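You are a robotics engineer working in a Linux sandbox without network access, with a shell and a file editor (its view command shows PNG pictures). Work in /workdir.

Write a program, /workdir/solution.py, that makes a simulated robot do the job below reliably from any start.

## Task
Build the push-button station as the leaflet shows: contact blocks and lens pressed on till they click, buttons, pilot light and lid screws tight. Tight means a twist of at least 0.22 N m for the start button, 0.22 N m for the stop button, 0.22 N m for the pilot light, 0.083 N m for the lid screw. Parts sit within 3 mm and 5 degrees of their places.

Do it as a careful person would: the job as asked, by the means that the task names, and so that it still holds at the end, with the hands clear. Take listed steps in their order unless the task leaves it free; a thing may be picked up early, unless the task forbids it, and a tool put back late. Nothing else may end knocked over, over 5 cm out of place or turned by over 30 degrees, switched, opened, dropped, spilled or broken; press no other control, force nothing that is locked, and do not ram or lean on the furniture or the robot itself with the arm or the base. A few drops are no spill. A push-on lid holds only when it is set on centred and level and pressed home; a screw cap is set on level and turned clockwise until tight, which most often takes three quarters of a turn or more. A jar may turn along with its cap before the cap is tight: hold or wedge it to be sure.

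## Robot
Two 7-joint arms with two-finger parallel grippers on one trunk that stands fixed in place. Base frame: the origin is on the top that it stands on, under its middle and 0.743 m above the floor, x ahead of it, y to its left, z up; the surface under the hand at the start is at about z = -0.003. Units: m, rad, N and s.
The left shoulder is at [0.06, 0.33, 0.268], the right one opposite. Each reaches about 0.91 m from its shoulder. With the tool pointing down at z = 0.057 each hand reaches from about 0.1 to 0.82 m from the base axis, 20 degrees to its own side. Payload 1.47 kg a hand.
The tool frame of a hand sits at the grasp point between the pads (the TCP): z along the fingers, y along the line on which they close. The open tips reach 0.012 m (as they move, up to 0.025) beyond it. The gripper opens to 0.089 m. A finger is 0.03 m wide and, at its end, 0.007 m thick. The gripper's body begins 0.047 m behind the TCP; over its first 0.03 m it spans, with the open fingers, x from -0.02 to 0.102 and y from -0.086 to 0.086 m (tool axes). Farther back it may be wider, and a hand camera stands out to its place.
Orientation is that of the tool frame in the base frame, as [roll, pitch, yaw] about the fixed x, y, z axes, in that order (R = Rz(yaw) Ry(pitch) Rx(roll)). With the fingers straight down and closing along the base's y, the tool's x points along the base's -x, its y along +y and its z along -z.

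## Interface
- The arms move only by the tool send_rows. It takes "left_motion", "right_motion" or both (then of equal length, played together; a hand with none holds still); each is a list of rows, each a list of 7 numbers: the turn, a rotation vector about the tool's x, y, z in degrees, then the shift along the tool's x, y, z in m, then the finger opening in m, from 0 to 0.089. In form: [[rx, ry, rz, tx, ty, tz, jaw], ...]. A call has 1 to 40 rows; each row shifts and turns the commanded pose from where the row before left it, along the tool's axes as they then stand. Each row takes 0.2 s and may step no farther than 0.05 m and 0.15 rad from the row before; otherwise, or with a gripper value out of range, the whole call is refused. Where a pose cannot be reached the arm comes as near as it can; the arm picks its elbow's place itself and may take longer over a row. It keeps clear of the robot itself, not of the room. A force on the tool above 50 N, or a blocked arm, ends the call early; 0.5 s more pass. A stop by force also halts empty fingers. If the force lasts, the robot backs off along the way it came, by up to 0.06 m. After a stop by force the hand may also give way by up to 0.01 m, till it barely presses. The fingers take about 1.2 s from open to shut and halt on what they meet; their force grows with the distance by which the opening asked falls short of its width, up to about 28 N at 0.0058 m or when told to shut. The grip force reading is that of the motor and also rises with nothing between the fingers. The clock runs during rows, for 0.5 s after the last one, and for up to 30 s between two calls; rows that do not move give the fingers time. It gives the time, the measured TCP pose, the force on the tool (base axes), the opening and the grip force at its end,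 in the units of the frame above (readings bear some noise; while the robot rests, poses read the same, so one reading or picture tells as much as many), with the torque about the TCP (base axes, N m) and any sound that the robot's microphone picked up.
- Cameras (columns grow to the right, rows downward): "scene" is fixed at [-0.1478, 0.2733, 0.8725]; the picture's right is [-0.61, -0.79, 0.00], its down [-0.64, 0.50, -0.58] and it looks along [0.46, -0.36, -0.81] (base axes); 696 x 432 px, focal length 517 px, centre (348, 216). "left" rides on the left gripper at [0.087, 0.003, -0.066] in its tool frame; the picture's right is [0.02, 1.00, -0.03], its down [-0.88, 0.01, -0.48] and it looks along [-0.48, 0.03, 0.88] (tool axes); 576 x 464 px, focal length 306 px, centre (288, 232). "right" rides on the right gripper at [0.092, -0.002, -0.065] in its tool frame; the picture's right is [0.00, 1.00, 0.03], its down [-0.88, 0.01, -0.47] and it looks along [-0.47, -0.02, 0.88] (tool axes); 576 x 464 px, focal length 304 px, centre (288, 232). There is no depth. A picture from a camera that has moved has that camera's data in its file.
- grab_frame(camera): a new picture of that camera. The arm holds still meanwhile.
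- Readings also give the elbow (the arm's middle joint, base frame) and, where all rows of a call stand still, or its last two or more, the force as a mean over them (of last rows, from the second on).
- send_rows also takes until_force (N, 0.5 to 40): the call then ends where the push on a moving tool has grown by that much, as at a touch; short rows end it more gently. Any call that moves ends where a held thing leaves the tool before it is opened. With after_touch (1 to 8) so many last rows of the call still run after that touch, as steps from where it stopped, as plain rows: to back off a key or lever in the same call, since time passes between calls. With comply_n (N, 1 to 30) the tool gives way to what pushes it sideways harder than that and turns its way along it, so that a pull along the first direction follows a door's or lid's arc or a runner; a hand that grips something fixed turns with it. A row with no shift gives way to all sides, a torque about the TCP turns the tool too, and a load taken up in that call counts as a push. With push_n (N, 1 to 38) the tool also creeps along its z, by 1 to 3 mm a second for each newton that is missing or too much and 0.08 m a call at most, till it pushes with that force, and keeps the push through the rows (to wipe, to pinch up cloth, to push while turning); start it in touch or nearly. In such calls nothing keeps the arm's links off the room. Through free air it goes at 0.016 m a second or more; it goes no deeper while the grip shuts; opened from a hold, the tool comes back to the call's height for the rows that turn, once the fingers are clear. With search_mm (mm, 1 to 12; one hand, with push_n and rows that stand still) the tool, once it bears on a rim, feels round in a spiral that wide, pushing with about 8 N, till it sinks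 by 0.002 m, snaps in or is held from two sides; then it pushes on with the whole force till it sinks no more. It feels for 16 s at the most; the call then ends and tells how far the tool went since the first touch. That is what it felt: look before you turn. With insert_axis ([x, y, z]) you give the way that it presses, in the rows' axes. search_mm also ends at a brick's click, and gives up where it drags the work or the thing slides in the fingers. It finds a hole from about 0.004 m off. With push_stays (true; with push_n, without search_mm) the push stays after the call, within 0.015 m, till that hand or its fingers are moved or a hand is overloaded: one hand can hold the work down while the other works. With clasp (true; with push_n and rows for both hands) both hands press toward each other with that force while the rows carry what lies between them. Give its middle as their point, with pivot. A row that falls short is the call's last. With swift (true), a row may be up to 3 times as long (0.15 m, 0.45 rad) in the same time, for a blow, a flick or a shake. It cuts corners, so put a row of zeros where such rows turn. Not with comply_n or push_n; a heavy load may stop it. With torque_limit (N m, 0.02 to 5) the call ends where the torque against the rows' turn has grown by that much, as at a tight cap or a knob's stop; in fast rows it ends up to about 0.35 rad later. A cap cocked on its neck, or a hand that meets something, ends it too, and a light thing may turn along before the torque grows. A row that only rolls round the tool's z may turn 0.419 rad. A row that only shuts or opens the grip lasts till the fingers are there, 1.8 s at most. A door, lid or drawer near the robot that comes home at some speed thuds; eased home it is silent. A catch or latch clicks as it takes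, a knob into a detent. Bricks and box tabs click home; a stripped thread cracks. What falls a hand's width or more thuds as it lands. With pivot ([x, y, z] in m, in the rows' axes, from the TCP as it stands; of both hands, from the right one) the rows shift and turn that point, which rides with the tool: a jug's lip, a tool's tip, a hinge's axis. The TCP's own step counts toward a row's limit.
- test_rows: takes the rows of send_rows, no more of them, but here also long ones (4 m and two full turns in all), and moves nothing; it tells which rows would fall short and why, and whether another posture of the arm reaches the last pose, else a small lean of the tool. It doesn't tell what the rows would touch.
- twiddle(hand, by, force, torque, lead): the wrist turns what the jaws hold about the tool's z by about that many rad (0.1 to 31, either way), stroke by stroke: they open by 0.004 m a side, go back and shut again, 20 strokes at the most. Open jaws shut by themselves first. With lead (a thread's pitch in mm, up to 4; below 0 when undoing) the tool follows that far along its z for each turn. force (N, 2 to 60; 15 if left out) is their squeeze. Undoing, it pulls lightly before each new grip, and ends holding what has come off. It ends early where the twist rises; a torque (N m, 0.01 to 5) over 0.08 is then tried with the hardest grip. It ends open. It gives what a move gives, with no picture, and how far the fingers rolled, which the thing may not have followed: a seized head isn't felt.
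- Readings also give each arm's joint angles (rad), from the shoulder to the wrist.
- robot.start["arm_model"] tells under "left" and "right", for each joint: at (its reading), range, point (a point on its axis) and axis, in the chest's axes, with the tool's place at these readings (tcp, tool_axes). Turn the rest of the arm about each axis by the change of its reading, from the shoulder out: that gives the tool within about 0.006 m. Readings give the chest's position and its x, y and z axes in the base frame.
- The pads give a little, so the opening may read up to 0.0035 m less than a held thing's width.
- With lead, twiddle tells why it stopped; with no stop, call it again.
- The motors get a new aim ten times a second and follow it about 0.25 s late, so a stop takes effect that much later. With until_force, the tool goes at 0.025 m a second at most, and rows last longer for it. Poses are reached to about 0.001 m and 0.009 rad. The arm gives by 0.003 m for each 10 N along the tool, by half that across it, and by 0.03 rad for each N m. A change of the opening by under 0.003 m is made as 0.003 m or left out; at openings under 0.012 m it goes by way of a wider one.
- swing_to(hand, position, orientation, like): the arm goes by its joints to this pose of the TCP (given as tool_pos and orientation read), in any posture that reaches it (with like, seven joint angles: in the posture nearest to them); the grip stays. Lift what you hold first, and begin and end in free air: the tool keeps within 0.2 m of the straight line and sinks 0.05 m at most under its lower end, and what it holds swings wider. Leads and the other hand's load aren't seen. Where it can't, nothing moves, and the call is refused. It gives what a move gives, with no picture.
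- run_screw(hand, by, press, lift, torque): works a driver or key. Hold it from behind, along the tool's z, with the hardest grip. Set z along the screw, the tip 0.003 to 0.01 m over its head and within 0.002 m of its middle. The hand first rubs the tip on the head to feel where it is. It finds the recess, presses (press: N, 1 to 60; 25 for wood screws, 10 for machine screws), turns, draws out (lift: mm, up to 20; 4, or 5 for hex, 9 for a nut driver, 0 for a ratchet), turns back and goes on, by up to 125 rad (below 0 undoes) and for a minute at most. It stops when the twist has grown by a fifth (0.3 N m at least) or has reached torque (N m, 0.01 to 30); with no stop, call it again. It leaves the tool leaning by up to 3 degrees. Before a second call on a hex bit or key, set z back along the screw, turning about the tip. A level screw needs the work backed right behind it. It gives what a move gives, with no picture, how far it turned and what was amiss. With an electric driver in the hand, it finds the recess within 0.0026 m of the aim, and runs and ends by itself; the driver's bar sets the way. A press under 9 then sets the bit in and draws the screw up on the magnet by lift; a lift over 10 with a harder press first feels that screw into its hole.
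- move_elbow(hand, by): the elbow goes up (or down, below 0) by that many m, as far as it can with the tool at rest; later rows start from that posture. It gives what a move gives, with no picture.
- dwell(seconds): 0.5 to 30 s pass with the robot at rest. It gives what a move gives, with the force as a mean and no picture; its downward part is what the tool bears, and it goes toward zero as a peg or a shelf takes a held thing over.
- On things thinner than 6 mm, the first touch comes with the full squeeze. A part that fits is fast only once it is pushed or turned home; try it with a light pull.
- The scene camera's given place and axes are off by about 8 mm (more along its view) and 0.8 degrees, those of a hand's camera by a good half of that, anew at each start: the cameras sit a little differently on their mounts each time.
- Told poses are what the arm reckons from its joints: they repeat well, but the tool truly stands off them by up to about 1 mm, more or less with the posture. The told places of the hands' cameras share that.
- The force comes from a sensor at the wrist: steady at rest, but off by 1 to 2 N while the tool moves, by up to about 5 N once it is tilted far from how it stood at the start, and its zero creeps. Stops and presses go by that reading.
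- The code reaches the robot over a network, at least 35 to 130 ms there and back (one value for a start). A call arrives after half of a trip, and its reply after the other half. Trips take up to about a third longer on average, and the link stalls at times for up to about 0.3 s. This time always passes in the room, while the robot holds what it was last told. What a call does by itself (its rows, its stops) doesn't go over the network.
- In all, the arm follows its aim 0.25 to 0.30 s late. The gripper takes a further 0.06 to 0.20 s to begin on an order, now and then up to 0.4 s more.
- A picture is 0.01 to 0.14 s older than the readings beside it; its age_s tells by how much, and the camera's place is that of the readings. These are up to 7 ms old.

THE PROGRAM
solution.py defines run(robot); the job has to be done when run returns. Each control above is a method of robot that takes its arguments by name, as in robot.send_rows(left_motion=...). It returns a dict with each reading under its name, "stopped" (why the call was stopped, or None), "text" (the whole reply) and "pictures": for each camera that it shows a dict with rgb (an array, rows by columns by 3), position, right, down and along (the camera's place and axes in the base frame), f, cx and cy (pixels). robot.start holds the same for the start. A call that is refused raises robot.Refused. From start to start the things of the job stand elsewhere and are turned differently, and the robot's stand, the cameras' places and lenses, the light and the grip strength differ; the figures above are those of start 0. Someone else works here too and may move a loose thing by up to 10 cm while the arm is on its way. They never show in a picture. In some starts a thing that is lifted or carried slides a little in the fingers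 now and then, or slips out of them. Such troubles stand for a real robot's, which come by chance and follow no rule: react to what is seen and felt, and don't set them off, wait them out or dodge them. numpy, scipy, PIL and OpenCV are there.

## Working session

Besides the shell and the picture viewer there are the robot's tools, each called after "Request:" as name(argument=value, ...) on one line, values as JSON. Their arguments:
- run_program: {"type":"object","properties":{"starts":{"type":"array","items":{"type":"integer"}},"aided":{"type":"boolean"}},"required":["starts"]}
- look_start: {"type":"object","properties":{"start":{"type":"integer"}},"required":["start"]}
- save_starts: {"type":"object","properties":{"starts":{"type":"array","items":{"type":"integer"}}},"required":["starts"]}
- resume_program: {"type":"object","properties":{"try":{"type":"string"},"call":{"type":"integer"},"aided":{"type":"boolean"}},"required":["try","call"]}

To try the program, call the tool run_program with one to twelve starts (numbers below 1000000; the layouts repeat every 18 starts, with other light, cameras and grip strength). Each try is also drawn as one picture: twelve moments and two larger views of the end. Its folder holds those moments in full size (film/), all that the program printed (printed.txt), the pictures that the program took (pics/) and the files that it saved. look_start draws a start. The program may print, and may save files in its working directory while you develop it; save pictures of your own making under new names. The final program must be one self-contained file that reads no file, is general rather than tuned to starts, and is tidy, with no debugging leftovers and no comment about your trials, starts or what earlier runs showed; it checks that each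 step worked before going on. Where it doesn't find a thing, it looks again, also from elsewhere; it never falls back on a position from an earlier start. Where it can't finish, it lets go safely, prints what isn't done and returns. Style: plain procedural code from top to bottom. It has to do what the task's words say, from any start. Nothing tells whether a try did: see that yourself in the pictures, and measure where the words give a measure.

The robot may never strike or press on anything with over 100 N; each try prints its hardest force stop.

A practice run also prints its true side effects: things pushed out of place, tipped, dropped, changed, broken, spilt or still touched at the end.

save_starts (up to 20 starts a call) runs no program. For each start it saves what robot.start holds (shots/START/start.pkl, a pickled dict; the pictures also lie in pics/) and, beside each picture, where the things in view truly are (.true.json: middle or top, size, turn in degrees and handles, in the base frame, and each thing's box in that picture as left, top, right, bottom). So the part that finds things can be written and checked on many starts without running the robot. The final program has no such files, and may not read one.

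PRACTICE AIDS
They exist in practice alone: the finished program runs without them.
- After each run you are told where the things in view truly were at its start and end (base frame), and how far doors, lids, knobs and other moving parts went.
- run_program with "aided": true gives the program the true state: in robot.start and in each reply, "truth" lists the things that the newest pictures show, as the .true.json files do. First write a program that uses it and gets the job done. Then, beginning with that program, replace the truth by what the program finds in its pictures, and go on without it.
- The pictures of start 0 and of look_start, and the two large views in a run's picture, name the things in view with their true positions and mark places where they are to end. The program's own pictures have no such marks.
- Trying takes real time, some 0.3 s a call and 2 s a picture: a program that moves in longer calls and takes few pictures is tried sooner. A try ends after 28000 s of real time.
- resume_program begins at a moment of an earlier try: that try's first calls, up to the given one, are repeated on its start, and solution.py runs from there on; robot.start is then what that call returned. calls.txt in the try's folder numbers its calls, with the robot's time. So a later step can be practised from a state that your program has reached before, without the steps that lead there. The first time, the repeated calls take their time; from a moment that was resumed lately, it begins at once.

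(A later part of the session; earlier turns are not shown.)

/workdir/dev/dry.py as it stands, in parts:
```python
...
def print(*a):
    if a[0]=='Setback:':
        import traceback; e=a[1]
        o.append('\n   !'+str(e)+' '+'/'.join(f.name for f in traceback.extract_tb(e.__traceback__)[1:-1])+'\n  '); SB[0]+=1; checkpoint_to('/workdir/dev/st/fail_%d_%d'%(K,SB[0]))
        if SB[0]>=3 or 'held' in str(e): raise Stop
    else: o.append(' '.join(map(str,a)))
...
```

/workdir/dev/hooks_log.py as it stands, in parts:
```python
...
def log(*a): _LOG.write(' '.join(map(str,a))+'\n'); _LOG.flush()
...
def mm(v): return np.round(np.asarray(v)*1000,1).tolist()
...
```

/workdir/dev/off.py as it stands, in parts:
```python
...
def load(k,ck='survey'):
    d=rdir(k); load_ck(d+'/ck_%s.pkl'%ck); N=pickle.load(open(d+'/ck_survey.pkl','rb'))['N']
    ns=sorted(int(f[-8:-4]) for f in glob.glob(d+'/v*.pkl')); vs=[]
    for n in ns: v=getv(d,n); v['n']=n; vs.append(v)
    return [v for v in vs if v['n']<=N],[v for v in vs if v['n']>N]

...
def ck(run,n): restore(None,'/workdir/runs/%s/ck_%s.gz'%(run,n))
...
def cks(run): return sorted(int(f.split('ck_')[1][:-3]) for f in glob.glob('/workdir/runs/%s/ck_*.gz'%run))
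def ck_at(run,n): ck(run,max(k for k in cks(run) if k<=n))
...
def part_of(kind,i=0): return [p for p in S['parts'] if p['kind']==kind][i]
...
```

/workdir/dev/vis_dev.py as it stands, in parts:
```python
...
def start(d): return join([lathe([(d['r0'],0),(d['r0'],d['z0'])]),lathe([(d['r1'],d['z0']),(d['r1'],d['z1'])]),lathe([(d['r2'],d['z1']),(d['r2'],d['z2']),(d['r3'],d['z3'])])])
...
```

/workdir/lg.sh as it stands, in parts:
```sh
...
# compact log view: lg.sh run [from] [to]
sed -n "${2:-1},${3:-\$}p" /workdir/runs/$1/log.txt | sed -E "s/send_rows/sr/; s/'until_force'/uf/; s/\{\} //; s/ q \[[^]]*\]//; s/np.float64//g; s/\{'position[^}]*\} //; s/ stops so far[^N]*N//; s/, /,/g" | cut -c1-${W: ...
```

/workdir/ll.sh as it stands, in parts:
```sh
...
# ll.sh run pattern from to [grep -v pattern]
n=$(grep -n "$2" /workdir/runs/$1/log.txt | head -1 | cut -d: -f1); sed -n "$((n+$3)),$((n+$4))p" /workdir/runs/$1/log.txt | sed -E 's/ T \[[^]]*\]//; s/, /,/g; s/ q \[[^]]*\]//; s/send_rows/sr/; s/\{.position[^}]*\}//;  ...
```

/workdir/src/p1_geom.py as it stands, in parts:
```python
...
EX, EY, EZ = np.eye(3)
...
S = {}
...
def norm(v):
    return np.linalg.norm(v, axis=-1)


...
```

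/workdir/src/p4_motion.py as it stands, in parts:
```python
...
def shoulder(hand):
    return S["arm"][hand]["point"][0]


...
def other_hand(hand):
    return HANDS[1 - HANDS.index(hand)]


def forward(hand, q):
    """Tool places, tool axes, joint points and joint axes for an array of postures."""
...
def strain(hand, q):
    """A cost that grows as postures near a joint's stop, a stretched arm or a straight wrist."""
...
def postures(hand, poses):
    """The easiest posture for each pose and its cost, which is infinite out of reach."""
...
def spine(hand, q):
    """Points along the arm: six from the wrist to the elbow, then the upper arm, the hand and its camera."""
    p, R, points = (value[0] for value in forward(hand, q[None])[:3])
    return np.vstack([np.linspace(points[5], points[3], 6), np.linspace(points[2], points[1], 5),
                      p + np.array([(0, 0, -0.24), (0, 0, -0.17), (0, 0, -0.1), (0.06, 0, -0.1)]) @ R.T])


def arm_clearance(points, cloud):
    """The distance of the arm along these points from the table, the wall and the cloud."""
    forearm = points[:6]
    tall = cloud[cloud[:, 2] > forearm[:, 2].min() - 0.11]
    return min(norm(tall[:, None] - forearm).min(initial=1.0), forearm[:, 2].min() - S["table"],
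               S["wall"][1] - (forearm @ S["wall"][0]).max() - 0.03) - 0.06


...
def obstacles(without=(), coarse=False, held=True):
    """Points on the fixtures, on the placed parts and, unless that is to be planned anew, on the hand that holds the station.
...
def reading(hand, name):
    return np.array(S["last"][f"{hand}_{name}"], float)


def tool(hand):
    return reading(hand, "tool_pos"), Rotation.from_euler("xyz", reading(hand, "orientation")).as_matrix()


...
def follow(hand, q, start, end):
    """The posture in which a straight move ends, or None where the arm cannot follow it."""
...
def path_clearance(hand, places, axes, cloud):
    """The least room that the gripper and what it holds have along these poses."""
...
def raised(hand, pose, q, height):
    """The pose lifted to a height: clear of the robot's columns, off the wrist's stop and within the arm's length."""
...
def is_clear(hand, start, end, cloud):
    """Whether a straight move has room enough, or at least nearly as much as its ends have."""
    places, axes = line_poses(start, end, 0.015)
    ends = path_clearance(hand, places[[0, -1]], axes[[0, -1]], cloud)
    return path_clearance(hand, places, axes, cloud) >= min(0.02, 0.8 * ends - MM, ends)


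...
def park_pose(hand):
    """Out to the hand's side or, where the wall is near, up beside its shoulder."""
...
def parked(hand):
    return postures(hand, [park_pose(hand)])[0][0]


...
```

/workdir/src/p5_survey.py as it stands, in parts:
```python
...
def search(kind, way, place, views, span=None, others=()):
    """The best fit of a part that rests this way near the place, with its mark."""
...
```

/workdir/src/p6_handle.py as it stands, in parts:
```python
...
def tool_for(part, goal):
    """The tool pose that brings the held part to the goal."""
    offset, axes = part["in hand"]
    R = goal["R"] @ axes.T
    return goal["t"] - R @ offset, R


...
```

View /workdir/runs/052_start65/film.png

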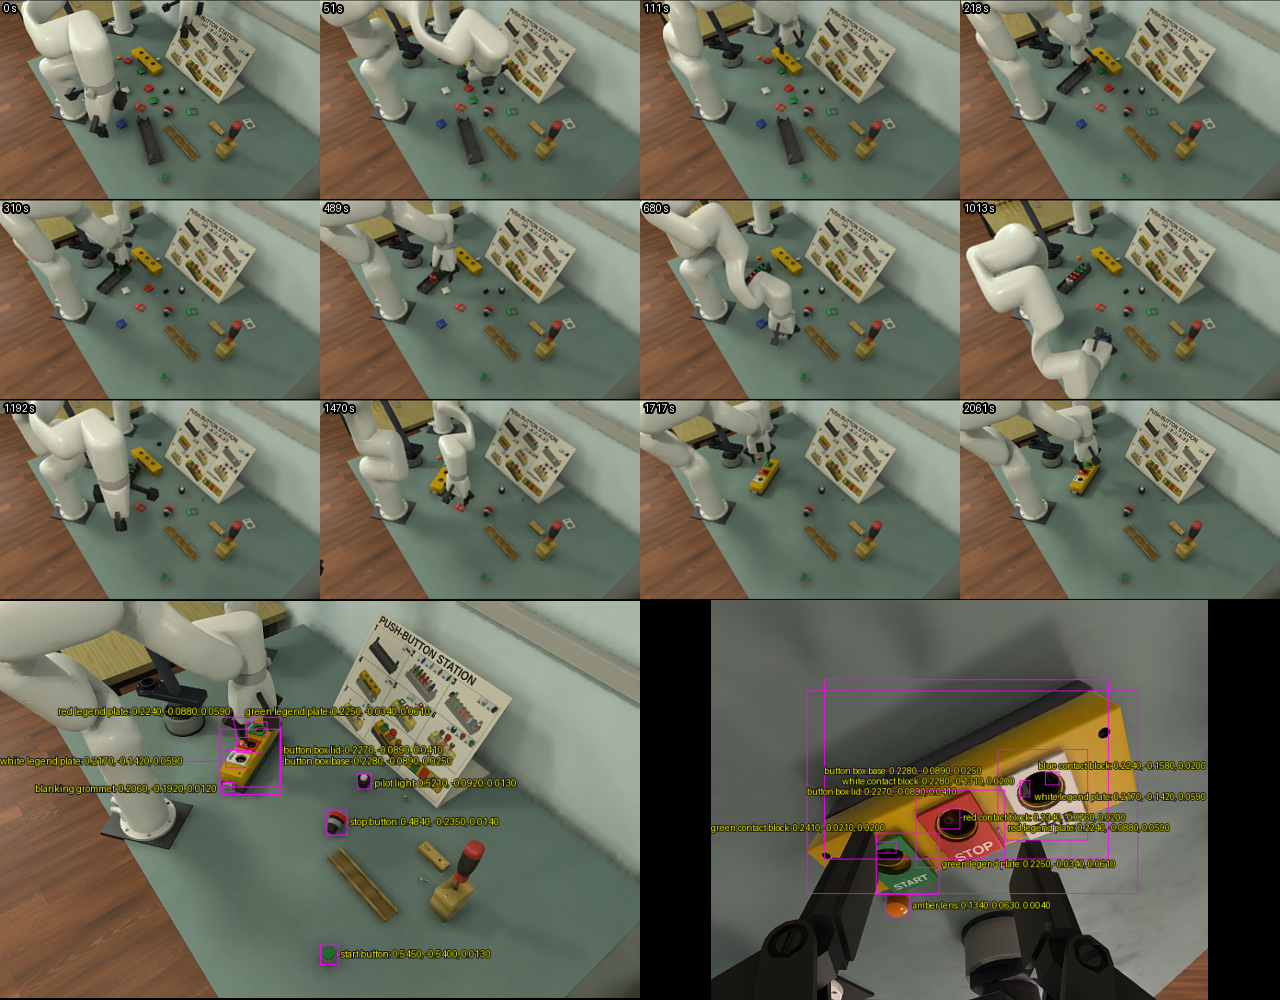

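```bash
cd /workdir && sed -n 1,80p dev/hooks_log.py | grep -n "stopped\|text\|short" | cut -c1-260; cat > /tmp/a.py <<'E'
exec(open('dev/off.py').read())
import re
ck_at('052_start65',420)
for q in ([0.49, 0.02, 0.31, 0.91, -0.3, 1.71, -0.53],parked('left'),[0,-0.45, 0, 2.15, 0, 1.44,0]):
    sp=spine('left',np.array(q)); print(sp[:6,2].round(2),(S['wall'][1]-sp[:6]@S['wall'][0]).round(2))
tops=[]
for f in sorted(glob.glob('runs/04[4-9]*/log.txt')+glob.glob('runs/05*/log.txt')):
    seen=set(); Q=[]
    for l in open(f):
        m=re.match(r'(\d+) \S+ (send_rows|swing_to) ([lr]).* q (\[[^]]*\])(.*)',l)
        if not m: continue
        h={'l':'left','r':'right'}[m[3]]; q=np.array(eval(m[4]))
        if m[2]=='swing_to': Q.append((round(spine(h,q)[:6,2].max(),2),int(m[1])))
        if 'out of reach' in m[5]:
            why=re.search(r'\(row \d+: ([^;]*);',m[5]); key=(why and why[1],int(m[1])//12)
            if key not in seen:
                seen.add(key); sp=spine(h,q); p=forward(h,q[None])[0][0]
                print(f[5:-8],m[1],h,q.tolist(),why and why[1][:40],'own',mm(norm((p-shoulder(h))[:2])),mm(norm((sp[11:]-shoulder(h))[:,:2]).min()),'mast',mm(norm(sp[:,:2]).min()),'STOP' if 'stopped' in m[5] else '')
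    tops.append((f[5:-8],max(Q) if Q else 0))
print(tops)
E
export OMP_NUM_THREADS=1 OPENBLAS_NUM_THREADS=1; python3 /tmp/a.py | sed 's/np.float64//g'
```

```text
12:        r=S['last']; log(_N[0],control,'LOST',r['stopped'],r.get('heard'),[(mm(r[h+'_tool_pos']),r[h+'_width']) for h in HANDS]); raise
15:    extra=[l for l in r['text'].split('\n') if not l.startswith(('clock','left_','right_','chest','left joints allow','right joints allow','stops so far'))]
[0.83 0.77 0.72 0.67 0.61 0.56] [0.3  0.3  0.29 0.29 0.28 0.28]
[0.71 0.68 0.64 0.61 0.57 0.54] [0.21 0.23 0.25 0.27 0.29 0.31]
[0.59 0.58 0.57 0.57 0.56 0.55] [0.1  0.15 0.19 0.23 0.28 0.32]
044_start22 13 right [2.44, -1.69, -0.39, 1.85, -1.21, 2.72, -3.06] the arm would meet the robot's body own 359.5 346.0 mast 335.5 
044_start24 927 right [0.55, -0.15, 0.23, 1.93, 0.04, 1.37, -0.66] the arm would meet the other arm own 433.6 434.8 mast 269.0 
044_start24 1147 right [0.5, -0.17, 0.25, 1.94, 0.06, 1.36, -0.71] the arm would meet the other arm own 432.8 431.1 mast 272.6 
044_start24 1148 right [1.34, -0.16, -0.48, 1.96, -0.07, 1.32, -0.61] the arm would meet the robot's body own 439.0 438.0 mast 281.4 
044_start27 401 left [1.17, 0.66, 0.14, 1.4, -0.1, 1.09, 0.23] the arm would meet the other arm own 634.9 635.1 mast 167.9 
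045_start21 270 right [0.75, 1.24, 1.26, 1.06, -1.15, 1.87, -0.05] the arm would meet the other arm own 589.8 622.7 mast 237.1 
045_start21 277 right [0.76, 1.38, 1.6, 0.98, -1.44, 2.1, -0.04] the arm would meet the other arm own 590.5 624.1 mast 236.4 
045_start23 413 left [1.12, 0.58, 0.23, 1.61, -0.15, 0.97, -0.41] the arm would meet the other arm own 602.8 602.9 mast 165.3 
045_start26 534 left [1.21, 0.83, 0.13, 1.13, -0.1, 1.18, 0.02] the arm would meet the other arm own 675.3 673.6 mast 162.1 
045_start30 632 left [1.18, 0.4, 0.2, 1.85, -0.1, 0.9, 0.11] the arm would meet the other arm own 553.1 552.8 mast 143.0 
046_start35 459 right [1.1, 0.51, 0.11, 1.62, 0.57, 1.02, 1.38] the arm would meet the other arm own 616.5 593.5 mast 190.0 
046_start35 470 right [1.69, 0.62, -0.66, 1.58, 0.99, 1.24, 1.18] the arm would meet the other arm own 617.0 594.6 mast 122.7 
046_start35 476 left [0.24, -0.68, 0.17, 2.98, 0.06, 1.35, -0.1] the arm would meet the robot's body own 109.1 158.2 mast 313.1 
046_start37 423 left [0.86, -0.68, 0.01, 2.98, 0.06, 1.37, 0.08] the arm would meet the robot's body own 105.9 155.6 mast 256.6 
046_start37 435 right [1.18, 0.51, 0.12, 1.76, 0.59, 0.99, 1.18] the arm would meet the robot's body own 574.5 569.5 mast 161.0 
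046_start37 436 right [1.18, 0.46, 0.12, 1.74, 0.57, 1.04, 1.22] the arm would meet the other arm own 576.4 570.3 mast 159.8 
046_start37 544 right [1.22, 0.25, 0.05, 1.82, -0.02, 1.08, -1.16] the arm would meet the other arm own 535.2 536.0 mast 160.8 
046_start40 493 right [0.56, -0.71, 0.41, 3.16, 0.42, 0.71, 0.72] the arm would meet the robot's body own 197.0 198.6 mast 262.3 
046_start40 511 right [0.56, -0.74, 0.42, 3.16, 0.42, 0.72, 0.73] the arm would meet the robot's body own 200.4 199.9 mast 261.2 
046_start40 517 right [0.56, -0.74, 0.42, 3.16, 0.42, 0.72, 0.72] the arm would meet the robot's body own 200.4 199.9 mast 261.2 
046_start40 529 right [0.56, -0.72, 0.41, 3.16, 0.43, 0.7, 0.72] the arm would meet the robot's body own 201.7 200.5 mast 262.3 
046_start40 541 right [0.55, -0.71, 0.41, 3.16, 0.43, 0.7, 0.71] the arm would meet the robot's body own 199.6 200.1 mast 263.5 
046_start40 559 right [0.55, -0.71, 0.41, 3.16, 0.43, 0.7, 0.71] the arm would meet the robot's body own 199.6 200.1 mast 263.5 
046_start40 701 left [1.17, 0.51, 0.08, 1.38, 0.18, 1.3, 1.35] the arm would meet the other arm own 604.9 608.1 mast 176.1 
046_start48 548 left [1.1, 0.9, 0.27, 1.1, 0.08, 1.38, 0.93] the arm would meet the other arm own 627.4 647.3 mast 185.4 
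047_start39 96 right [1.08, 0.92, 0.08, 1.33, 0.82, 1.68, -2.4] the arm would meet the robot's body own 546.2 565.1 mast 204.4 
047_start39 444 right [1.07, 0.98, 0.13, 1.27, 0.8, 1.65, -2.38] the arm would meet the robot's body own 559.7 576.7 mast 204.7 
047_start50 322 left [2.28, -2.02, -0.71, 1.95, 1.93, -1.46, -3.06] joint 2, 7 at its end (1 is at the shoul own 435.7 403.2 mast 335.3 
047_start50 397 left [2.9, -0.68, -2.83, 1.43, 2.97, -1.66, -3.05] joint 6, 7 at its end (1 is at the shoul own 356.8 412.7 mast 335.3 
047_start51 710 left [1.1, 0.73, 0.2, 1.24, -0.14, 1.19, -2.06] the arm would meet the other arm own 653.7 624.3 mast 184.3 
047_start51 720 left [1.13, 0.89, 0.23, 1.02, -0.19, 1.26, -2.11] the arm would meet the other arm own 681.7 649.5 mast 180.6 
047_start58 13 right [2.43, -1.69, -0.4, 1.85, -1.21, 2.72, -3.05] the arm would meet the robot's body own 360.1 346.4 mast 335.5 
047_start58 561 left [1.18, 0.52, 0.06, 1.38, 0.18, 1.28, 1.35] the arm would meet the other arm own 609.3 611.5 mast 175.5 
047_start66 585 left [1.11, 0.87, 0.24, 1.16, 0.1, 1.36, 0.96] the arm would meet the other arm own 617.8 638.9 mast 183.1 
048_start50 397 left [2.9, -0.68, -2.83, 1.43, 2.98, -1.66, -3.06] joint 6, 7 at its end (1 is at the shoul own 356.4 412.5 mast 335.3 
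050_start1 162 right [1.13, -2.02, -0.69, 2.68, -0.87, 1.85, -3.06] joint 2, 7 at its end (1 is at the shoul own 242.0 197.5 mast 335.5 
050_start8 270 right [-2.05, -0.49, 0.25, 3.08, 1.26, 0.67, -2.19] the arm would meet the robot's body own 261.7 202.8 mast 241.8 
050_start8 276 right [-2.05, -0.49, 0.25, 3.07, 1.26, 0.67, -2.19] the arm would meet the robot's body own 266.3 205.5 mast 241.8 
050_start8 288 right [-2.05, -0.49, 0.25, 3.07, 1.26, 0.67, -2.19] the arm would meet the robot's body own 266.3 205.5 mast 241.8 
051_start8 127 right [-1.68, -0.69, -0.79, 3.16, 0.5, 0.56, -1.99] the arm would meet the robot's body own 241.7 202.7 mast 165.5 
052_start53 4 left [2.37, -1.71, -0.35, 1.95, -1.01, 2.73, -3.06] the arm would meet the robot's body own 312.5 311.4 mast 335.3 
052_start53 482 right [1.1, 0.55, 0.11, 1.53, 0.54, 1.13, 1.31] the arm would meet the other arm own 616.0 607.9 mast 190.1 
052_start53 492 right [1.1, 0.55, 0.11, 1.54, 0.55, 1.13, 1.31] the arm would meet the other arm own 613.5 605.3 mast 190.1 
052_start53 498 left [0.24, -0.66, 0.17, 2.98, 0.06, 1.35, -0.1] the arm would meet the robot's body own 105.8 156.7 mast 313.3 
052_start55 532 left [0.93, -0.61, -0.06, 3.0, 0.03, 1.28, 0.09] the arm would meet the robot's body own 107.6 157.4 mast 254.6 
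052_start55 548 right [1.15, 0.65, 0.17, 1.75, 0.6, 0.86, 1.1] the arm would meet the robot's body own 582.0 575.7 mast 166.6 
052_start55 664 right [1.2, 0.24, 0.08, 1.82, -0.02, 1.09, -1.16] the arm would meet the other arm own 533.5 534.2 mast 159.0 
052_start56 212 left [1.18, 0.44, 0.07, 1.35, -0.03, 1.36, -0.88] the arm would meet the other arm own 597.4 598.2 mast 171.4 
052_start61 502 left [1.18, 0.7, 0.1, 1.21, 0.1, 1.09, -0.79] the arm would meet the other arm own 688.6 653.6 mast 170.9 
052_start63 965 right [-0.29, -0.4, 0.05, 2.88, -0.2, 1.38, 2.91] the arm would meet the robot's body own 114.8 133.7 mast 301.5 
052_start63 973 right [-1.3, -0.62, 1.22, 2.93, 0.32, 1.22, 2.49] the arm would meet the robot's body own 108.9 125.8 mast 166.7 
052_start65 587 left [0.92, -0.13, 0.07, 1.69, 0.0, 1.58, 0.21] the arm would meet the other arm own 432.2 431.9 mast 229.5 
052_start65 588 left [0.92, -0.13, 0.07, 1.69, 0.0, 1.58, 0.21] the arm would meet the other arm own 432.2 431.9 mast 229.5 
052_start68 332 left [2.17, -0.05, -1.93, 3.14, -0.76, -0.58, 3.04] joint 4, 7 at its end (1 is at the shoul own 308.3 185.0 mast 312.9 
052_start69 581 left [1.1, 0.7, 0.19, 1.27, -0.13, 1.18, -2.04] the arm would meet the other arm own 650.3 621.4 mast 184.2 
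052_start69 591 left [1.12, 0.88, 0.24, 1.04, -0.19, 1.24, -2.11] the arm would meet the other arm own 682.4 649.1 mast 182.1 
[('044_start20', ((0.6), 243)), ('044_start22', ((0.75), 20)), ('044_start24', ((0.6), 1161)), ('044_start27', ((0.59), 429)), ('045_start18', ((0.6), 19)), ('045_start19', ((0.63), 19)), ('045_start21', ((0.6), 281)), ('045_start23', ((0.6), 25)), ('045_start25', ((0.66), 19)), ('045_start26', ((0.6), 25)), ('045_start28', ((0.6), 278)), ('045_start29', ((0.71), 544)), ('045_start30', ((0.59), 664)), ('045_start31', ((0.6), 19)), ('045_start32', ((0.64), 612)), ('045_start33', ((0.61), 19)), ('046_start34', ((0.63), 54)), ('046_start35', ((0.64), 1052)), ('046_start36', ((0.64), 977)), ('046_start37', ((0.63), 19)), ('046_start38', ((0.6), 1316)), ('046_start40', ((0.64), 748)), ('046_start44', ((0.6), 1336)), ('046_start45', ((0.6), 213)), ('046_start47', ((0.72), 1273)), ('046_start48', ((0.64), 527)), ('047_start39', ((0.64), 532)), ('047_start41', ((0.64), 650)), ('047_start42', ((0.6), 1127)), ('047_start43', ((0.64), 1210)), ('047_start46', ((0.64), 374)), ('047_start49', ((0.64), 626)), ('047_start50', ((0.64), 52)), ('047_start51', ((0.65), 817)), ('047_start58', ((0.75), 20)), ('047_start66', ((0.64), 564)), ('048_start50', ((0.8), 401)), ('049_start51', ((0.6), 1475)), ('050_start0', ((0.6), 29)), ('050_start1', ((0.73), 163)), ('050_start15', ((0.61), 19)), ('050_start2', ((0.59), 255)), ('050_start8', ((0.59), 226)), ('050_start9', ((0.59), 234)), ('051_start1', ((0.64), 19)), ('051_start15', ((0.61), 19)), ('051_start8', ((0.63), 135)), ('051_start9', ((0.6), 19)), ('052_start53', ((0.77), 21)), ('052_start54', ((0.65), 1179)), ('052_start55', ((0.66), 72)), ('052_start56', ((0.68), 671)), ('052_start61', ((0.64), 19)), ('052_start62',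 ((0.64), 1260)), ('052_start63', ((0.64), 1373)), ('052_start65', ((0.83), 437)), ('052_start68', ((0.71), 430)), ('052_start69', ((0.64), 431))]
```

```bash
cd /workdir && for r in 052_start55 052_start53 046_start35 046_start37; do echo "#### $r"; n=$(grep -n "== install white grommet" runs/$r/log.txt | head -1 | cut -d: -f1); m=$(grep -n "== install lid" runs/$r/log.txt | head -1 | cut -d: -f1); sed -n "$((n-60)),${m}p" runs/$r/log.txt | grep -E "take|!!|out of reach" | sed -E 's/ F \[[^]]*\]//; s/ T \[[^]]*\]//; s/(left|right) hand out of reach, approached as far as the arm can//; s/hardest.*//; s/the arm would meet//; s/, /,/g' | cut -c1-250; done; grep -E '^[1-6] ' runs/052_start53/log.txt | sed -E 's/ F \[[^]]*\]//; s/ T \[[^]]*\]//' | cut -c1-200; python3 -c "
import pickle
for r in ('052_start53','047_start58'):
    s=pickle.load(open('runs/%s/start.pkl'%r,'rb')); print(s['left_joint angles'],s['right_joint angles'])"
```

```text
#### 052_start55
   # take black grommet 3.46 left [170.6,-4.8,5.5] grip [0.0,2.0,36.8] w 15.0 lean 0 0 to 0
   # take white grommet 6.49 right [127.8,-109.5,5.0] grip [0.0,-2.0,36.8] w 15.0 lean 0 0 to 180
!! Setback: the white grommet lies otherwise than it seemed to
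   # take white grommet 7.5 right [122.9,-103.5,4.1] grip [0.0,-2.0,36.8] w 15.0 lean 0 0 to 180
!! Setback: the white grommet is not between the fingers
   # take white grommet 4.72 left [108.2,250.4,4.9] grip [10.5,-6.1,35.2] w 28.7 lean 31 31 to [354.0,390.0,-4.3]
532 999.4/1156 send_rows l 1 {'until_force': 7} [117.2,241.1,89.1] w 0.0399 g 0.1 q [0.93,-0.61,-0.06,3.0,0.03,1.28,0.09] : row 1 (row 1:  the robot's body; short by 0.013 m and 0.0 rad)
533 1000.3/1156 send_rows l 6 {'until_force': 7.0} [117.1,241.1,89.1] w 0.0399 g 0.1 q [0.93,-0.61,-0.06,3.0,0.03,1.28,0.09] : row 1 (row 1:  the robot's body; short by 0.009 m and 0.0 rad)
535 1006.5/1159 send_rows l 1 {} [120.3,243.3,83.2] w 0.0399 g 0.1 q [2.11,-1.94,-1.41,2.86,-0.96,2.2,1.32] : row 1 (row 1:  the robot's body; short by 0.004 m and 0.017 rad) 
!! Setback: the fingers did not get to the white grommet
536 1007.4/1160 send_rows l 5 {} [120.2,243.4,86.6] w 0.0399 g 0.0 q [2.12,-1.94,-1.4,2.86,-0.95,2.19,1.32] : row 1 (row 1:  the robot's body; short by 0.007 m and 0.0 rad) 
   # take white grommet 5.43 right [108.5,250.4,5.0] grip [19.2,0.0,35.3] w 25.1 lean 31 31 to [432.0,366.0,-4.3]
548 1053.7/1230 send_rows r 3 {} [126.0,245.4,42.7] w 0.0248 g 28.0 q [1.15,0.65,0.17,1.75,0.6,0.86,1.1] : row 1 (row 1:  the robot's body; short by 0.004 m and 0.0 rad) 
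   # take white grommet 3.76 left [432.3,367.3,4.2] grip [0.0,2.0,36.8] w 15.0 lean 0 0 to 0
#### 052_start53
   # take black grommet 6.9 left [242.4,-337.0,6.0] grip [4.1,0.0,28.5] w 24.8 lean 12 12 to [432.0,40.0,-3.0]
   # take black grommet 3.66 left [431.2,40.7,6.0] grip [0.0,-2.0,36.6] w 14.6 lean 0 0 to 180
   # take white grommet 3.23 right [146.5,287.8,6.1] grip [1.5,0.9,35.2] w 28.1 lean 31 31 to [432.0,264.0,-3.0]
482 877.6/1055 send_rows r 8 {} [188.8,271.6,172.1] w 0.0465 g 0.1 q [1.1,0.55,0.11,1.53,0.54,1.13,1.31] : row 6 (row 6:  the other arm; short by 0.023 m and 0.0 rad)
483 878.4/1056 send_rows r 3 {} [188.6,271.3,170.8] w 0.0465 g 0.1 q [1.1,0.55,0.11,1.54,0.55,1.13,1.31] : row 1 (row 1:  the other arm; short by 0.028 m and 0.0 rad)
486 880.5/1057 send_rows r 3 {'until_force': 7} [188.6,271.3,170.8] w 0.0395 g 0.0 q [1.1,0.55,0.11,1.54,0.55,1.13,1.31] : row 1 (row 1:  the other arm; short by 0.035 m and 0.035 rad)
487 881.4/1058 send_rows r 15 {'until_force': 7.0} [188.6,271.3,170.8] w 0.0395 g 0.1 q [1.1,0.55,0.11,1.54,0.55,1.13,1.31] : row 1 (row 1:  the other arm; short by 0.009 m and 0.0 rad)
!! Setback: the fingers did not get to the white grommet
492 913.9/1074 send_rows r 5 {} [188.6,271.3,170.8] w 0.0395 g 0.2 q [1.1,0.55,0.11,1.54,0.55,1.13,1.31] : row 1 (row 1:  the other arm; short by 0.01 m and 0.0 rad)
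   # take white grommet 4.23 left [147.3,289.1,5.5] grip [1.5,0.8,35.1] w 28.1 lean 31 31 to [358.0,376.0,-3.7]
498 942.8/1125 send_rows l 4 {} [160.8,293.6,104.0] w 0.0216 g 0.0 q [0.24,-0.66,0.17,2.98,0.06,1.35,-0.1] : row 4 (row 4:  the robot's body; short by 0.015 m and 0.052 rad)
499 943.6/1126 send_rows l 1 {} [161.2,293.6,104.3] w 0.0216 g 0.0 q [0.24,-0.66,0.16,2.98,0.06,1.35,-0.1] : row 1 (row 1:  the robot's body; short by 0.015 m and 0.052 rad)
502 946.1/1127 send_rows l 1 {'until_force': 7} [159.0,292.9,99.2] w 0.0395 g 0.1 q [0.25,-0.66,0.17,2.99,0.07,1.33,-0.1] : row 1 (row 1:  the robot's body; short by 0.024 m and 0.052 rad)
503 946.9/1128 send_rows l 7 {'until_force': 7.0} [158.0,293.0,96.6] w 0.0395 g 0.1 q [0.25,-0.65,0.17,3.0,0.07,1.32,-0.1] : row 1 (row 1:  the robot's body; short by 0.007 m and 0.0 rad)
!! Setback: the fingers did not get to the white grommet
   # take white grommet 4.23 left [148.5,288.9,6.1] grip [26.6,0.0,30.0] w 24.5 lean 31 31 to [358.0,376.0,-3.0]
   # take white grommet 4.15 left [357.6,376.4,6.0] grip [0.0,-2.0,36.6] w 14.6 lean 0 0 to 180
#### 046_start35
   # take black grommet 6.96 left [242.6,-336.9,5.7] grip [4.1,0.0,28.5] w 24.8 lean 12 12 to [466.0,12.0,-3.5]
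   # take black grommet 3.86 left [466.1,12.0,5.6] grip [0.0,-2.0,36.6] w 14.6 lean 0 0 to 180
   # take white grommet 3.53 right [148.0,288.6,5.8] grip [-1.4,-0.8,35.0] w 28.1 lean 31 31 to [358.0,294.0,-3.5]
459 823.2/1026 send_rows r 8 {} [188.1,273.3,163.8] w 0.0472 g 0.1 q [1.1,0.51,0.11,1.62,0.57,1.02,1.38] : row 6 (row 6:  the other arm; short by 0.015 m and 0.0 rad)
!! Setback: the right arm did not get through
460 824.1/1027 send_rows r 5 {} [188.3,273.6,163.9] w 0.0472 g 0.0 q [1.1,0.52,0.11,1.62,0.57,1.02,1.38] : row 1 (row 1:  the other arm; short by 0.01 m and 0.0 rad)
   # take white grommet 4.35 right [148.0,288.6,5.5] grip [-19.9,-11.5,29.8] w 27.8 lean 31 31 to [358.0,294.0,-3.8]
461 840.7/1051 send_rows r 3 {} [188.3,273.6,163.9] w 0.0472 g 0.1 q [1.1,0.52,0.11,1.62,0.57,1.02,1.38] : row 1 (row 1:  the other arm; short by 0.025 m and 0.0 rad)
464 842.8/1054 send_rows r 3 {} [188.3,273.6,163.9] w 0.04 g 0.1 q [1.1,0.52,0.11,1.62,0.57,1.02,1.38] : row 1 (row 1:  the other arm; short by 0.032 m and 0.0 rad)
465 843.6/1054 send_rows r 14 {'until_force': 7.0} [188.0,273.5,162.7] w 0.04 g 0.1 q [1.1,0.52,0.11,1.62,0.57,1.02,1.38] : row 1 (row 1:  the other arm; short by 0.009 m and 0.0 rad)
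!! Setback: the fingers did not get to the white grommet
470 875.6/1072 send_rows r 6 {} [187.4,274.1,159.5] w 0.04 g 0.1 q [1.69,0.62,-0.66,1.58,0.99,1.24,1.18] : row 1 (row 1:  the other arm; short by 0.008 m and 0.0 rad)
   # take white grommet 4.19 left [146.6,288.8,5.5] grip [-1.4,-0.8,35.0] w 28.1 lean 31 31 to [434.0,348.0,-3.8]
476 903.8/1109 send_rows l 4 {} [160.8,294.0,104.0] w 0.0216 g 0.1 q [0.24,-0.68,0.17,2.98,0.06,1.35,-0.1] : row 4 (row 4:  the robot's body; short by 0.016 m and 0.052 rad)
!! Setback: the left arm did not get through
   # take white grommet 4.25 left [146.6,288.8,5.8] grip [-26.6,0.0,29.9] w 24.5 lean 31 31 to [434.0,348.0,-3.5]
!! Setback: the white grommet is not as it was
   # take white grommet 3.92 left [433.9,347.8,5.7] grip [0.0,2.0,36.6] w 14.6 lean 0 0 to 0
#### 046_start37
   # take black grommet 3.51 left [171.3,-4.0,5.3] grip [0.0,-2.0,36.8] w 15.0 lean 0 0 to 180
   # take white grommet 4.83 left [108.5,250.4,5.3] grip [3.9,-2.3,40.1] w 28.5 lean 31 31 to [354.0,390.0,-4.1]
423 783.6/976 send_rows l 1 {} [115.9,244.0,105.8] w 0.0208 g 0.1 q [0.86,-0.68,0.01,2.98,0.06,1.37,0.08] : row 1 (row 1:  the robot's body; short by 0.007 m and 0.0 rad)
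426 786.2/978 send_rows l 1 {} [115.8,244.1,105.7] w 0.04 g 0.1 q [0.86,-0.68,0.01,2.98,0.06,1.37,0.08] : row 1 (row 1:  the robot's body; short by 0.025 m and 0.017 rad)
427 787.1/979 send_rows l 7 {'until_force': 7.0} [115.8,244.1,105.7] w 0.04 g 0.1 q [0.86,-0.68,0.01,2.98,0.06,1.37,0.08] : row 1 (row 1:  the robot's body; short by 0.009 m and 0.0 rad)
!! Setback: the fingers did not get to the white grommet
   # take white grommet 5.48 right [108.7,250.3,5.3] grip [11.6,0.0,40.2] w 25.1 lean 31 31 to [354.0,390.0,-4.1]
435 834.5/1023 send_rows r 8 {} [126.0,242.8,114.2] w 0.089 g 0.1 q [1.18,0.51,0.12,1.76,0.59,0.99,1.18] : row 8 (row 8:  the robot's body; short by 0.016 m and 0.0 rad)
!! Setback: the right arm did not get through
436 836.0/1024 send_rows r 6 {} [125.5,242.4,143.8] w 0.089 g 0.1 q [1.18,0.46,0.12,1.74,0.57,1.04,1.22] : row 4 (row 4:  the other arm; short by 0.004 m and 0.0 rad)
   # take white grommet 5.91 left [108.7,250.3,5.4] grip [11.7,-28.0,30.2] w 17.1 lean 31 31 to [432.0,410.0,-4.0]
!! Setback: the white grommet lies otherwise than it seemed to
   # take white grommet 3.24 left [429.2,407.1,5.2] grip [0.0,-2.0,36.8] w 15.0 lean 0 0 to 180
1 1.2/1 send_rows l 2 {} [372.0, 359.6, 360.5] w 0.0888 g 0.1 q [1.02, -0.83, -0.68, 2.13, -0.48, 1.69, -2.68]
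2 3.0/2 send_rows l 6 {} [372.0, 359.5, 360.5] w 0.0888 g 0.1 q [1.47, -1.14, -0.75, 2.08, -0.73, 1.95, -3.06]
3 snap left 2
4 5.0/3 send_rows l 13 {} [372.3, 359.8, 360.3] w 0.0501 g 0.0 q [2.37, -1.71, -0.35, 1.95, -1.01, 2.73, -3.06] left hand out of reach, approached as far as the arm can: row 6 (row 6: the arm would me
5 snap left 4
6 6.5/4 send_rows l 19 {} [372.3, 359.8, 360.2] w 0.0148 g 0.1 q [2.37, -1.71, -0.35, 1.95, -1.01, 2.73, -3.06] left hand out of reach, approached as far as the arm can: row 1 (row 1: the arm would me
[1.009, -0.862, -0.717, 2.255, -0.524, 1.604, -2.667] [0.243, 0.216, 0.422, 1.735, -0.094, 1.21, -2.45]
[0.855, -0.291, -0.197, 2.124, -0.058, 1.304, -2.461] [1.56, -0.923, -1.196, 2.119, -0.838, 1.508, -2.499]
```

```bash
cd /workdir && sed -n '778,890p' runs/052_start65/log.txt | grep -B4 -A1 '!!' | grep -v CHECK | sed -E 's/ F \[[^]]*\]//; s/ T \[[^]]*\]//; s/(left|right) hand out of reach, approached as far as the arm can//; s/hardest.*//; s/the arm would meet//; s/, /,/g; s/\{.position[^}]*\}//' | cut -c1-220; cat > /tmp/a.py <<'E'
exec(open('dev/off.py').read())
run='052_start65'
print(cks(run))
def parts_of(hand,q,cloud):
    p,R=forward(hand,q[None])[:2]; sp=spine(hand,q)
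    return mm([path_clearance(hand,p,R,cloud),arm_clearance(sp,cloud),norm(sp[:,:2]).min()-0.095+0.015,norm(S['resting'][other_hand(hand)][:,None]-sp).min()-0.12])
for n in (432,433,434):
    ck(run,n); cloud=obstacles(coarse=True); print(n,parts_of('left',reading('left','joint angles'),cloud))
E
export OMP_NUM_THREADS=1 OPENBLAS_NUM_THREADS=1; python3 /tmp/a.py
```

```text
== install black grommet cpu 275
   # plancpu 0.6
   # take black grommet 3.52 right [446.0,-111.7,5.3] grip [0.0,-2.0,36.7] w 14.8 lean 0 0 to 180
574 1080.8/1372 send_rows r 1 {} [230.4,-87.8,86.3] w 0.0707 g 0.0 q [1.91,-0.29,-0.91,2.66,-0.4,0.92,-0.12]
!! Setback: the right arm did not get through
--
- swing_to REFUSED it found no way there; nothing moved [235.1,14.5,385.9] [1.06,-0.38,0.0,1.96,-0.0,1.56,0.94]
- swing_to REFUSED it found no way there; nothing moved [264.2,-10.0,395.1] [0.99,-0.25,0.04,1.82,0.0,1.57,0.58]
595 1110.8/1397 send_rows l 6 {} [295.7,-32.5,399.8] w 0.0147 g 28.1 q [0.92,-0.13,0.07,1.69,0.0,1.58,0.21] : row 1 (row 1:  the other arm; short by 0.013 m and 0.105 rad)
596 1111.6/1398 send_rows l 9 {} [295.7,-32.5,399.8] w 0.0147 g 28.3 q [0.92,-0.13,0.07,1.69,0.0,1.58,0.21] : row 1 (row 1:  the other arm; short by 0.035 m and 0.07 rad)
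!! Setback: the left arm did not get through
--
   # plancpu 4.7
   # take white grommet 9.44 right [346.6,100.6,5.1] grip [0.0,-2.0,36.7] w 14.8 lean 0 0 to 180
606 1128.9/1417 send_rows l 3 {} [319.5,237.3,185.9] w 0.0237 g 0.1 q [0.3,-0.66,0.04,2.74,0.03,1.06,0.78]
607 1130.6/1418 swing_to l 0  [302.8,237.1,468.6] w 0.0237 g 0.1 q [0.35,-0.6,0.0,1.87,0.0,1.87,-0.0]
!! Setback: the right arm did not get through
--
== install black grommet cpu 291
   # plancpu 0.6
   # take black grommet 3.96 right [318.3,236.0,5.0] grip [0.0,2.0,36.7] w 14.8 lean 0 0 to 0
632 1180.4/1461 swing_to l 0  [303.8,237.6,467.5] w 0.0211 g 0.0 q [0.38,-0.6,-0.01,1.87,-0.0,1.87,0.0]
!! Setback: the right arm did not get through
[54, 71, 111, 168, 223, 262, 374, 432, 433, 434, 437, 558, 573, 574, 596, 607, 631, 632, 653, 704, 740, 802, 824, 865, 920, 976, 1032, 1088, 1144]
432 [36.0, 101.0, 137.2, 64.9]
433 [36.0, 114.7, 131.0, 70.7]
434 [36.0, 122.1, 120.6, 67.8]
```

```bash
cd /workdir && sed -n '768,781p' runs/052_start65/log.txt | sed -E 's/ F \[[^]]*\]//; s/ T \[[^]]*\]//; s/, /,/g; s/\{.position[^}]*\}//' | cut -c1-170; cat > /tmp/a.py <<'E'
exec(open('dev/off.py').read())
run='052_start65'
def parts_of(hand,q,cloud):
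    p,R=forward(hand,q[None])[:2]; sp=spine(hand,q)
    return mm([path_clearance(hand,p,R,cloud),arm_clearance(sp,cloud),norm(sp[:,:2]).min()-0.095+0.015,norm(S['resting'][other_hand(hand)][:,None]-sp).min()-0.12])
def why(hand,p,R):
    cloud, start, q0 = obstacles(coarse=True), tool(hand), reading(hand, "joint angles")
    q1 = postures(hand, [(p, R)])[0][0]; print('start',q0.round(2),parts_of(hand,q0,cloud),strain(hand,q0[None]).round(2),'goal',q1.round(2),parts_of(hand,q1,cloud))
    for height in (0.09, 0.12, 0.15, 0.19, 0.25, 0.32, 0.39):
        over_start, over_goal = raised(hand, start, q0, S["table"] + height), raised(hand, (p, R), q1, S["table"] + height)
        qa, qb = follow(hand, q0, start, over_start), follow(hand, q1, (p, R), over_goal)
        print(height,qa is None,qb is None,end=' '); qa = q0 if qa is None else qa
        if qb is not None: print(np.min([parts_of(hand,q,cloud) for q in np.linspace(qa,qb,12)],0),is_clear(hand, start, over_start, cloud),is_clear(hand, over_goal, (p, R), cloud),end='')
        print()
for n in (574,607):
    ck(run,n); why('right',*park_pose('right'))
ck(run,432); b=part_of('blue block'); why('left',*park_pose('left'))
p,R=tool_for(b,{**b,**b['from']}); why('left',p+.04*EZ,R)
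E
export OMP_NUM_THREADS=1 OPENBLAS_NUM_THREADS=1; python3 /tmp/a.py
```

```text
563 1065.7/1356 send_rows r 4 {'until_force': 7.0} [169.1,-94.5,26.1] w 0.0728 g 0.1 q [2.02,-0.14,-0.91,2.81,-0.24,0.64,0.06]
564 1067.5/1357 send_rows r 6 {'until_force': 4.0} [168.8,-94.6,19.7] w 0.0728 g 0.0 q [2.04,-0.1,-0.92,2.81,-0.19,0.61,0.03]
565 1069.8/1360 send_rows r 1 {} [168.8,-94.5,19.7] w 0.0611 g 28.1 q [2.04,-0.1,-0.92,2.81,-0.19,0.61,0.03]
566 1071.0/1361 send_rows r 3 {} [169.5,-93.8,69.7] w 0.0611 g 27.8 q [1.95,-0.36,-0.84,2.78,-0.38,0.86,0.18]
567 1072.1/1362 send_rows r 2 {} [231.2,-88.6,60.3] w 0.0611 g 27.4 q [1.97,-0.19,-0.99,2.68,-0.34,0.8,-0.17]
568 snap right 1363
   # inhand base [0.1,0.0,0.1] [0.3,0.1,0.1] 0.16
569 1074.6/1366 send_rows r 4 {'until_force': 7.0} [230.3,-88.5,23.6] w 0.0611 g 27.2 q [2.02,0.02,-1.01,2.71,-0.12,0.61,-0.33]
570 1076.7/1369 send_rows r 8 {'until_force': 4.0} [230.1,-88.2,20.3] w 0.0611 g 28.1 q [2.01,0.04,-1.0,2.71,-0.09,0.6,-0.36] stopped in row 8 (right hand): TOUCH
571 1077.9/1369 send_rows r 1 {} [230.1,-88.1,20.3] w 0.0707 g 0.1 q [2.01,0.04,-1.0,2.71,-0.09,0.6,-0.36]
572 1079.1/1370 send_rows r 3 {} [230.4,-87.7,80.2] w 0.0707 g 0.0 q [1.92,-0.27,-0.92,2.66,-0.4,0.88,-0.13]
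573 snap right 1370
   # refit base [-0.0,0.4,-0.4] 0.3 0.61
CHECKPOINT 573
start [ 1.91 -0.29 -0.91  2.66 -0.4   0.92 -0.12] [33.8, 104.4, 158.5, 254.5] [1.02] goal [-1.4  -0.13  0.    1.84  0.    1.43  0.  ] [36.0, 508.9, 217.5, 465.2]
0.09 False False [ 34.3 101.9 151.6 248.5] True True
0.12 False False [ 36.  110.4 152.2 233. ] True True
0.15 False False [ 36.  121.1 152.6 217.4] True True
0.19 False False [ 36.  386.5 149.3 197. ] True True
0.25 False False [ 36.  417.4 146.6 174.1] True True
0.32 False False [ 36.  418.1 144.3 161.5] True True
0.39 False False [ 36.  417.9 142.3 150.7] True True
start [ 1.87 -0.44 -0.83  2.59 -0.44  1.12 -0.08] [36.0, 119.6, 158.3, 224.6] [0.94] goal [-1.4  -0.13  0.    1.84  0.    1.43  0.  ] [36.0, 508.9, 217.5, 465.7]
0.09 False False [ 36.  117.2 152.1 224.2] True True
0.12 False False [ 36.  117.2 152.1 224.2] True True
0.15 False False [ 36.  121.3 152.2 218.1] True True
0.19 False False [ 36.  386.7 152.4 197.6] True True
0.25 False False [ 36.  417.3 148.6 174.6] True True
0.32 False False [ 36.  417.8 143.8 161.8] True True
0.39 False False [ 36.  417.6 141.7 151.3] True True
start [ 0.88  1.03  0.77  1.08 -1.15  1.22 -1.58] [36.0, 101.0, 137.2, 64.9] [1.18] goal [ 0.36 -0.59 -0.    1.87 -0.    1.87 -0.  ] [36.0, 123.6, 249.7, 467.1]
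0.09 False False [36.  92.9 98.9 65.1] True True
0.12 False False [36.  93.  98.8 65. ] True True
0.15 False False [ 36.  100.1  96.8  65.3] True True
0.19 False False [ 36.  106.7  84.9  64. ] True True
0.25 False False [ 36.  123.6  77.1  62.8] True True
0.32 False False [ 36.  123.6  75.2  59.2] True True
0.39 False False [ 36.  123.6  69.2  61.1] True True
start [ 0.88  1.03  0.77  1.08 -1.15  1.22 -1.58] [36.0, 101.0, 137.2, 64.9] [1.18] goal [ 1.31  1.05 -0.07  1.   -0.44  0.93 -1.79] [36.0, 54.3, 69.5, 67.4]
0.09 False False [36.  64.1 70.7 65.1] True True
0.12 False False [36.  72.5 72.3 64.3] True True
0.15 False False [36.  82.1 70.9 63.7] True True
0.19 False False [36.  96.7 69.2 63. ] True True
0.25 False False [ 36.  302.5  68.2  61.8] True True
0.32 False False [ 36.  292.6  70.5  58.2] True True
0.39 False False [ 36.  279.2  67.   60.1] True True
```

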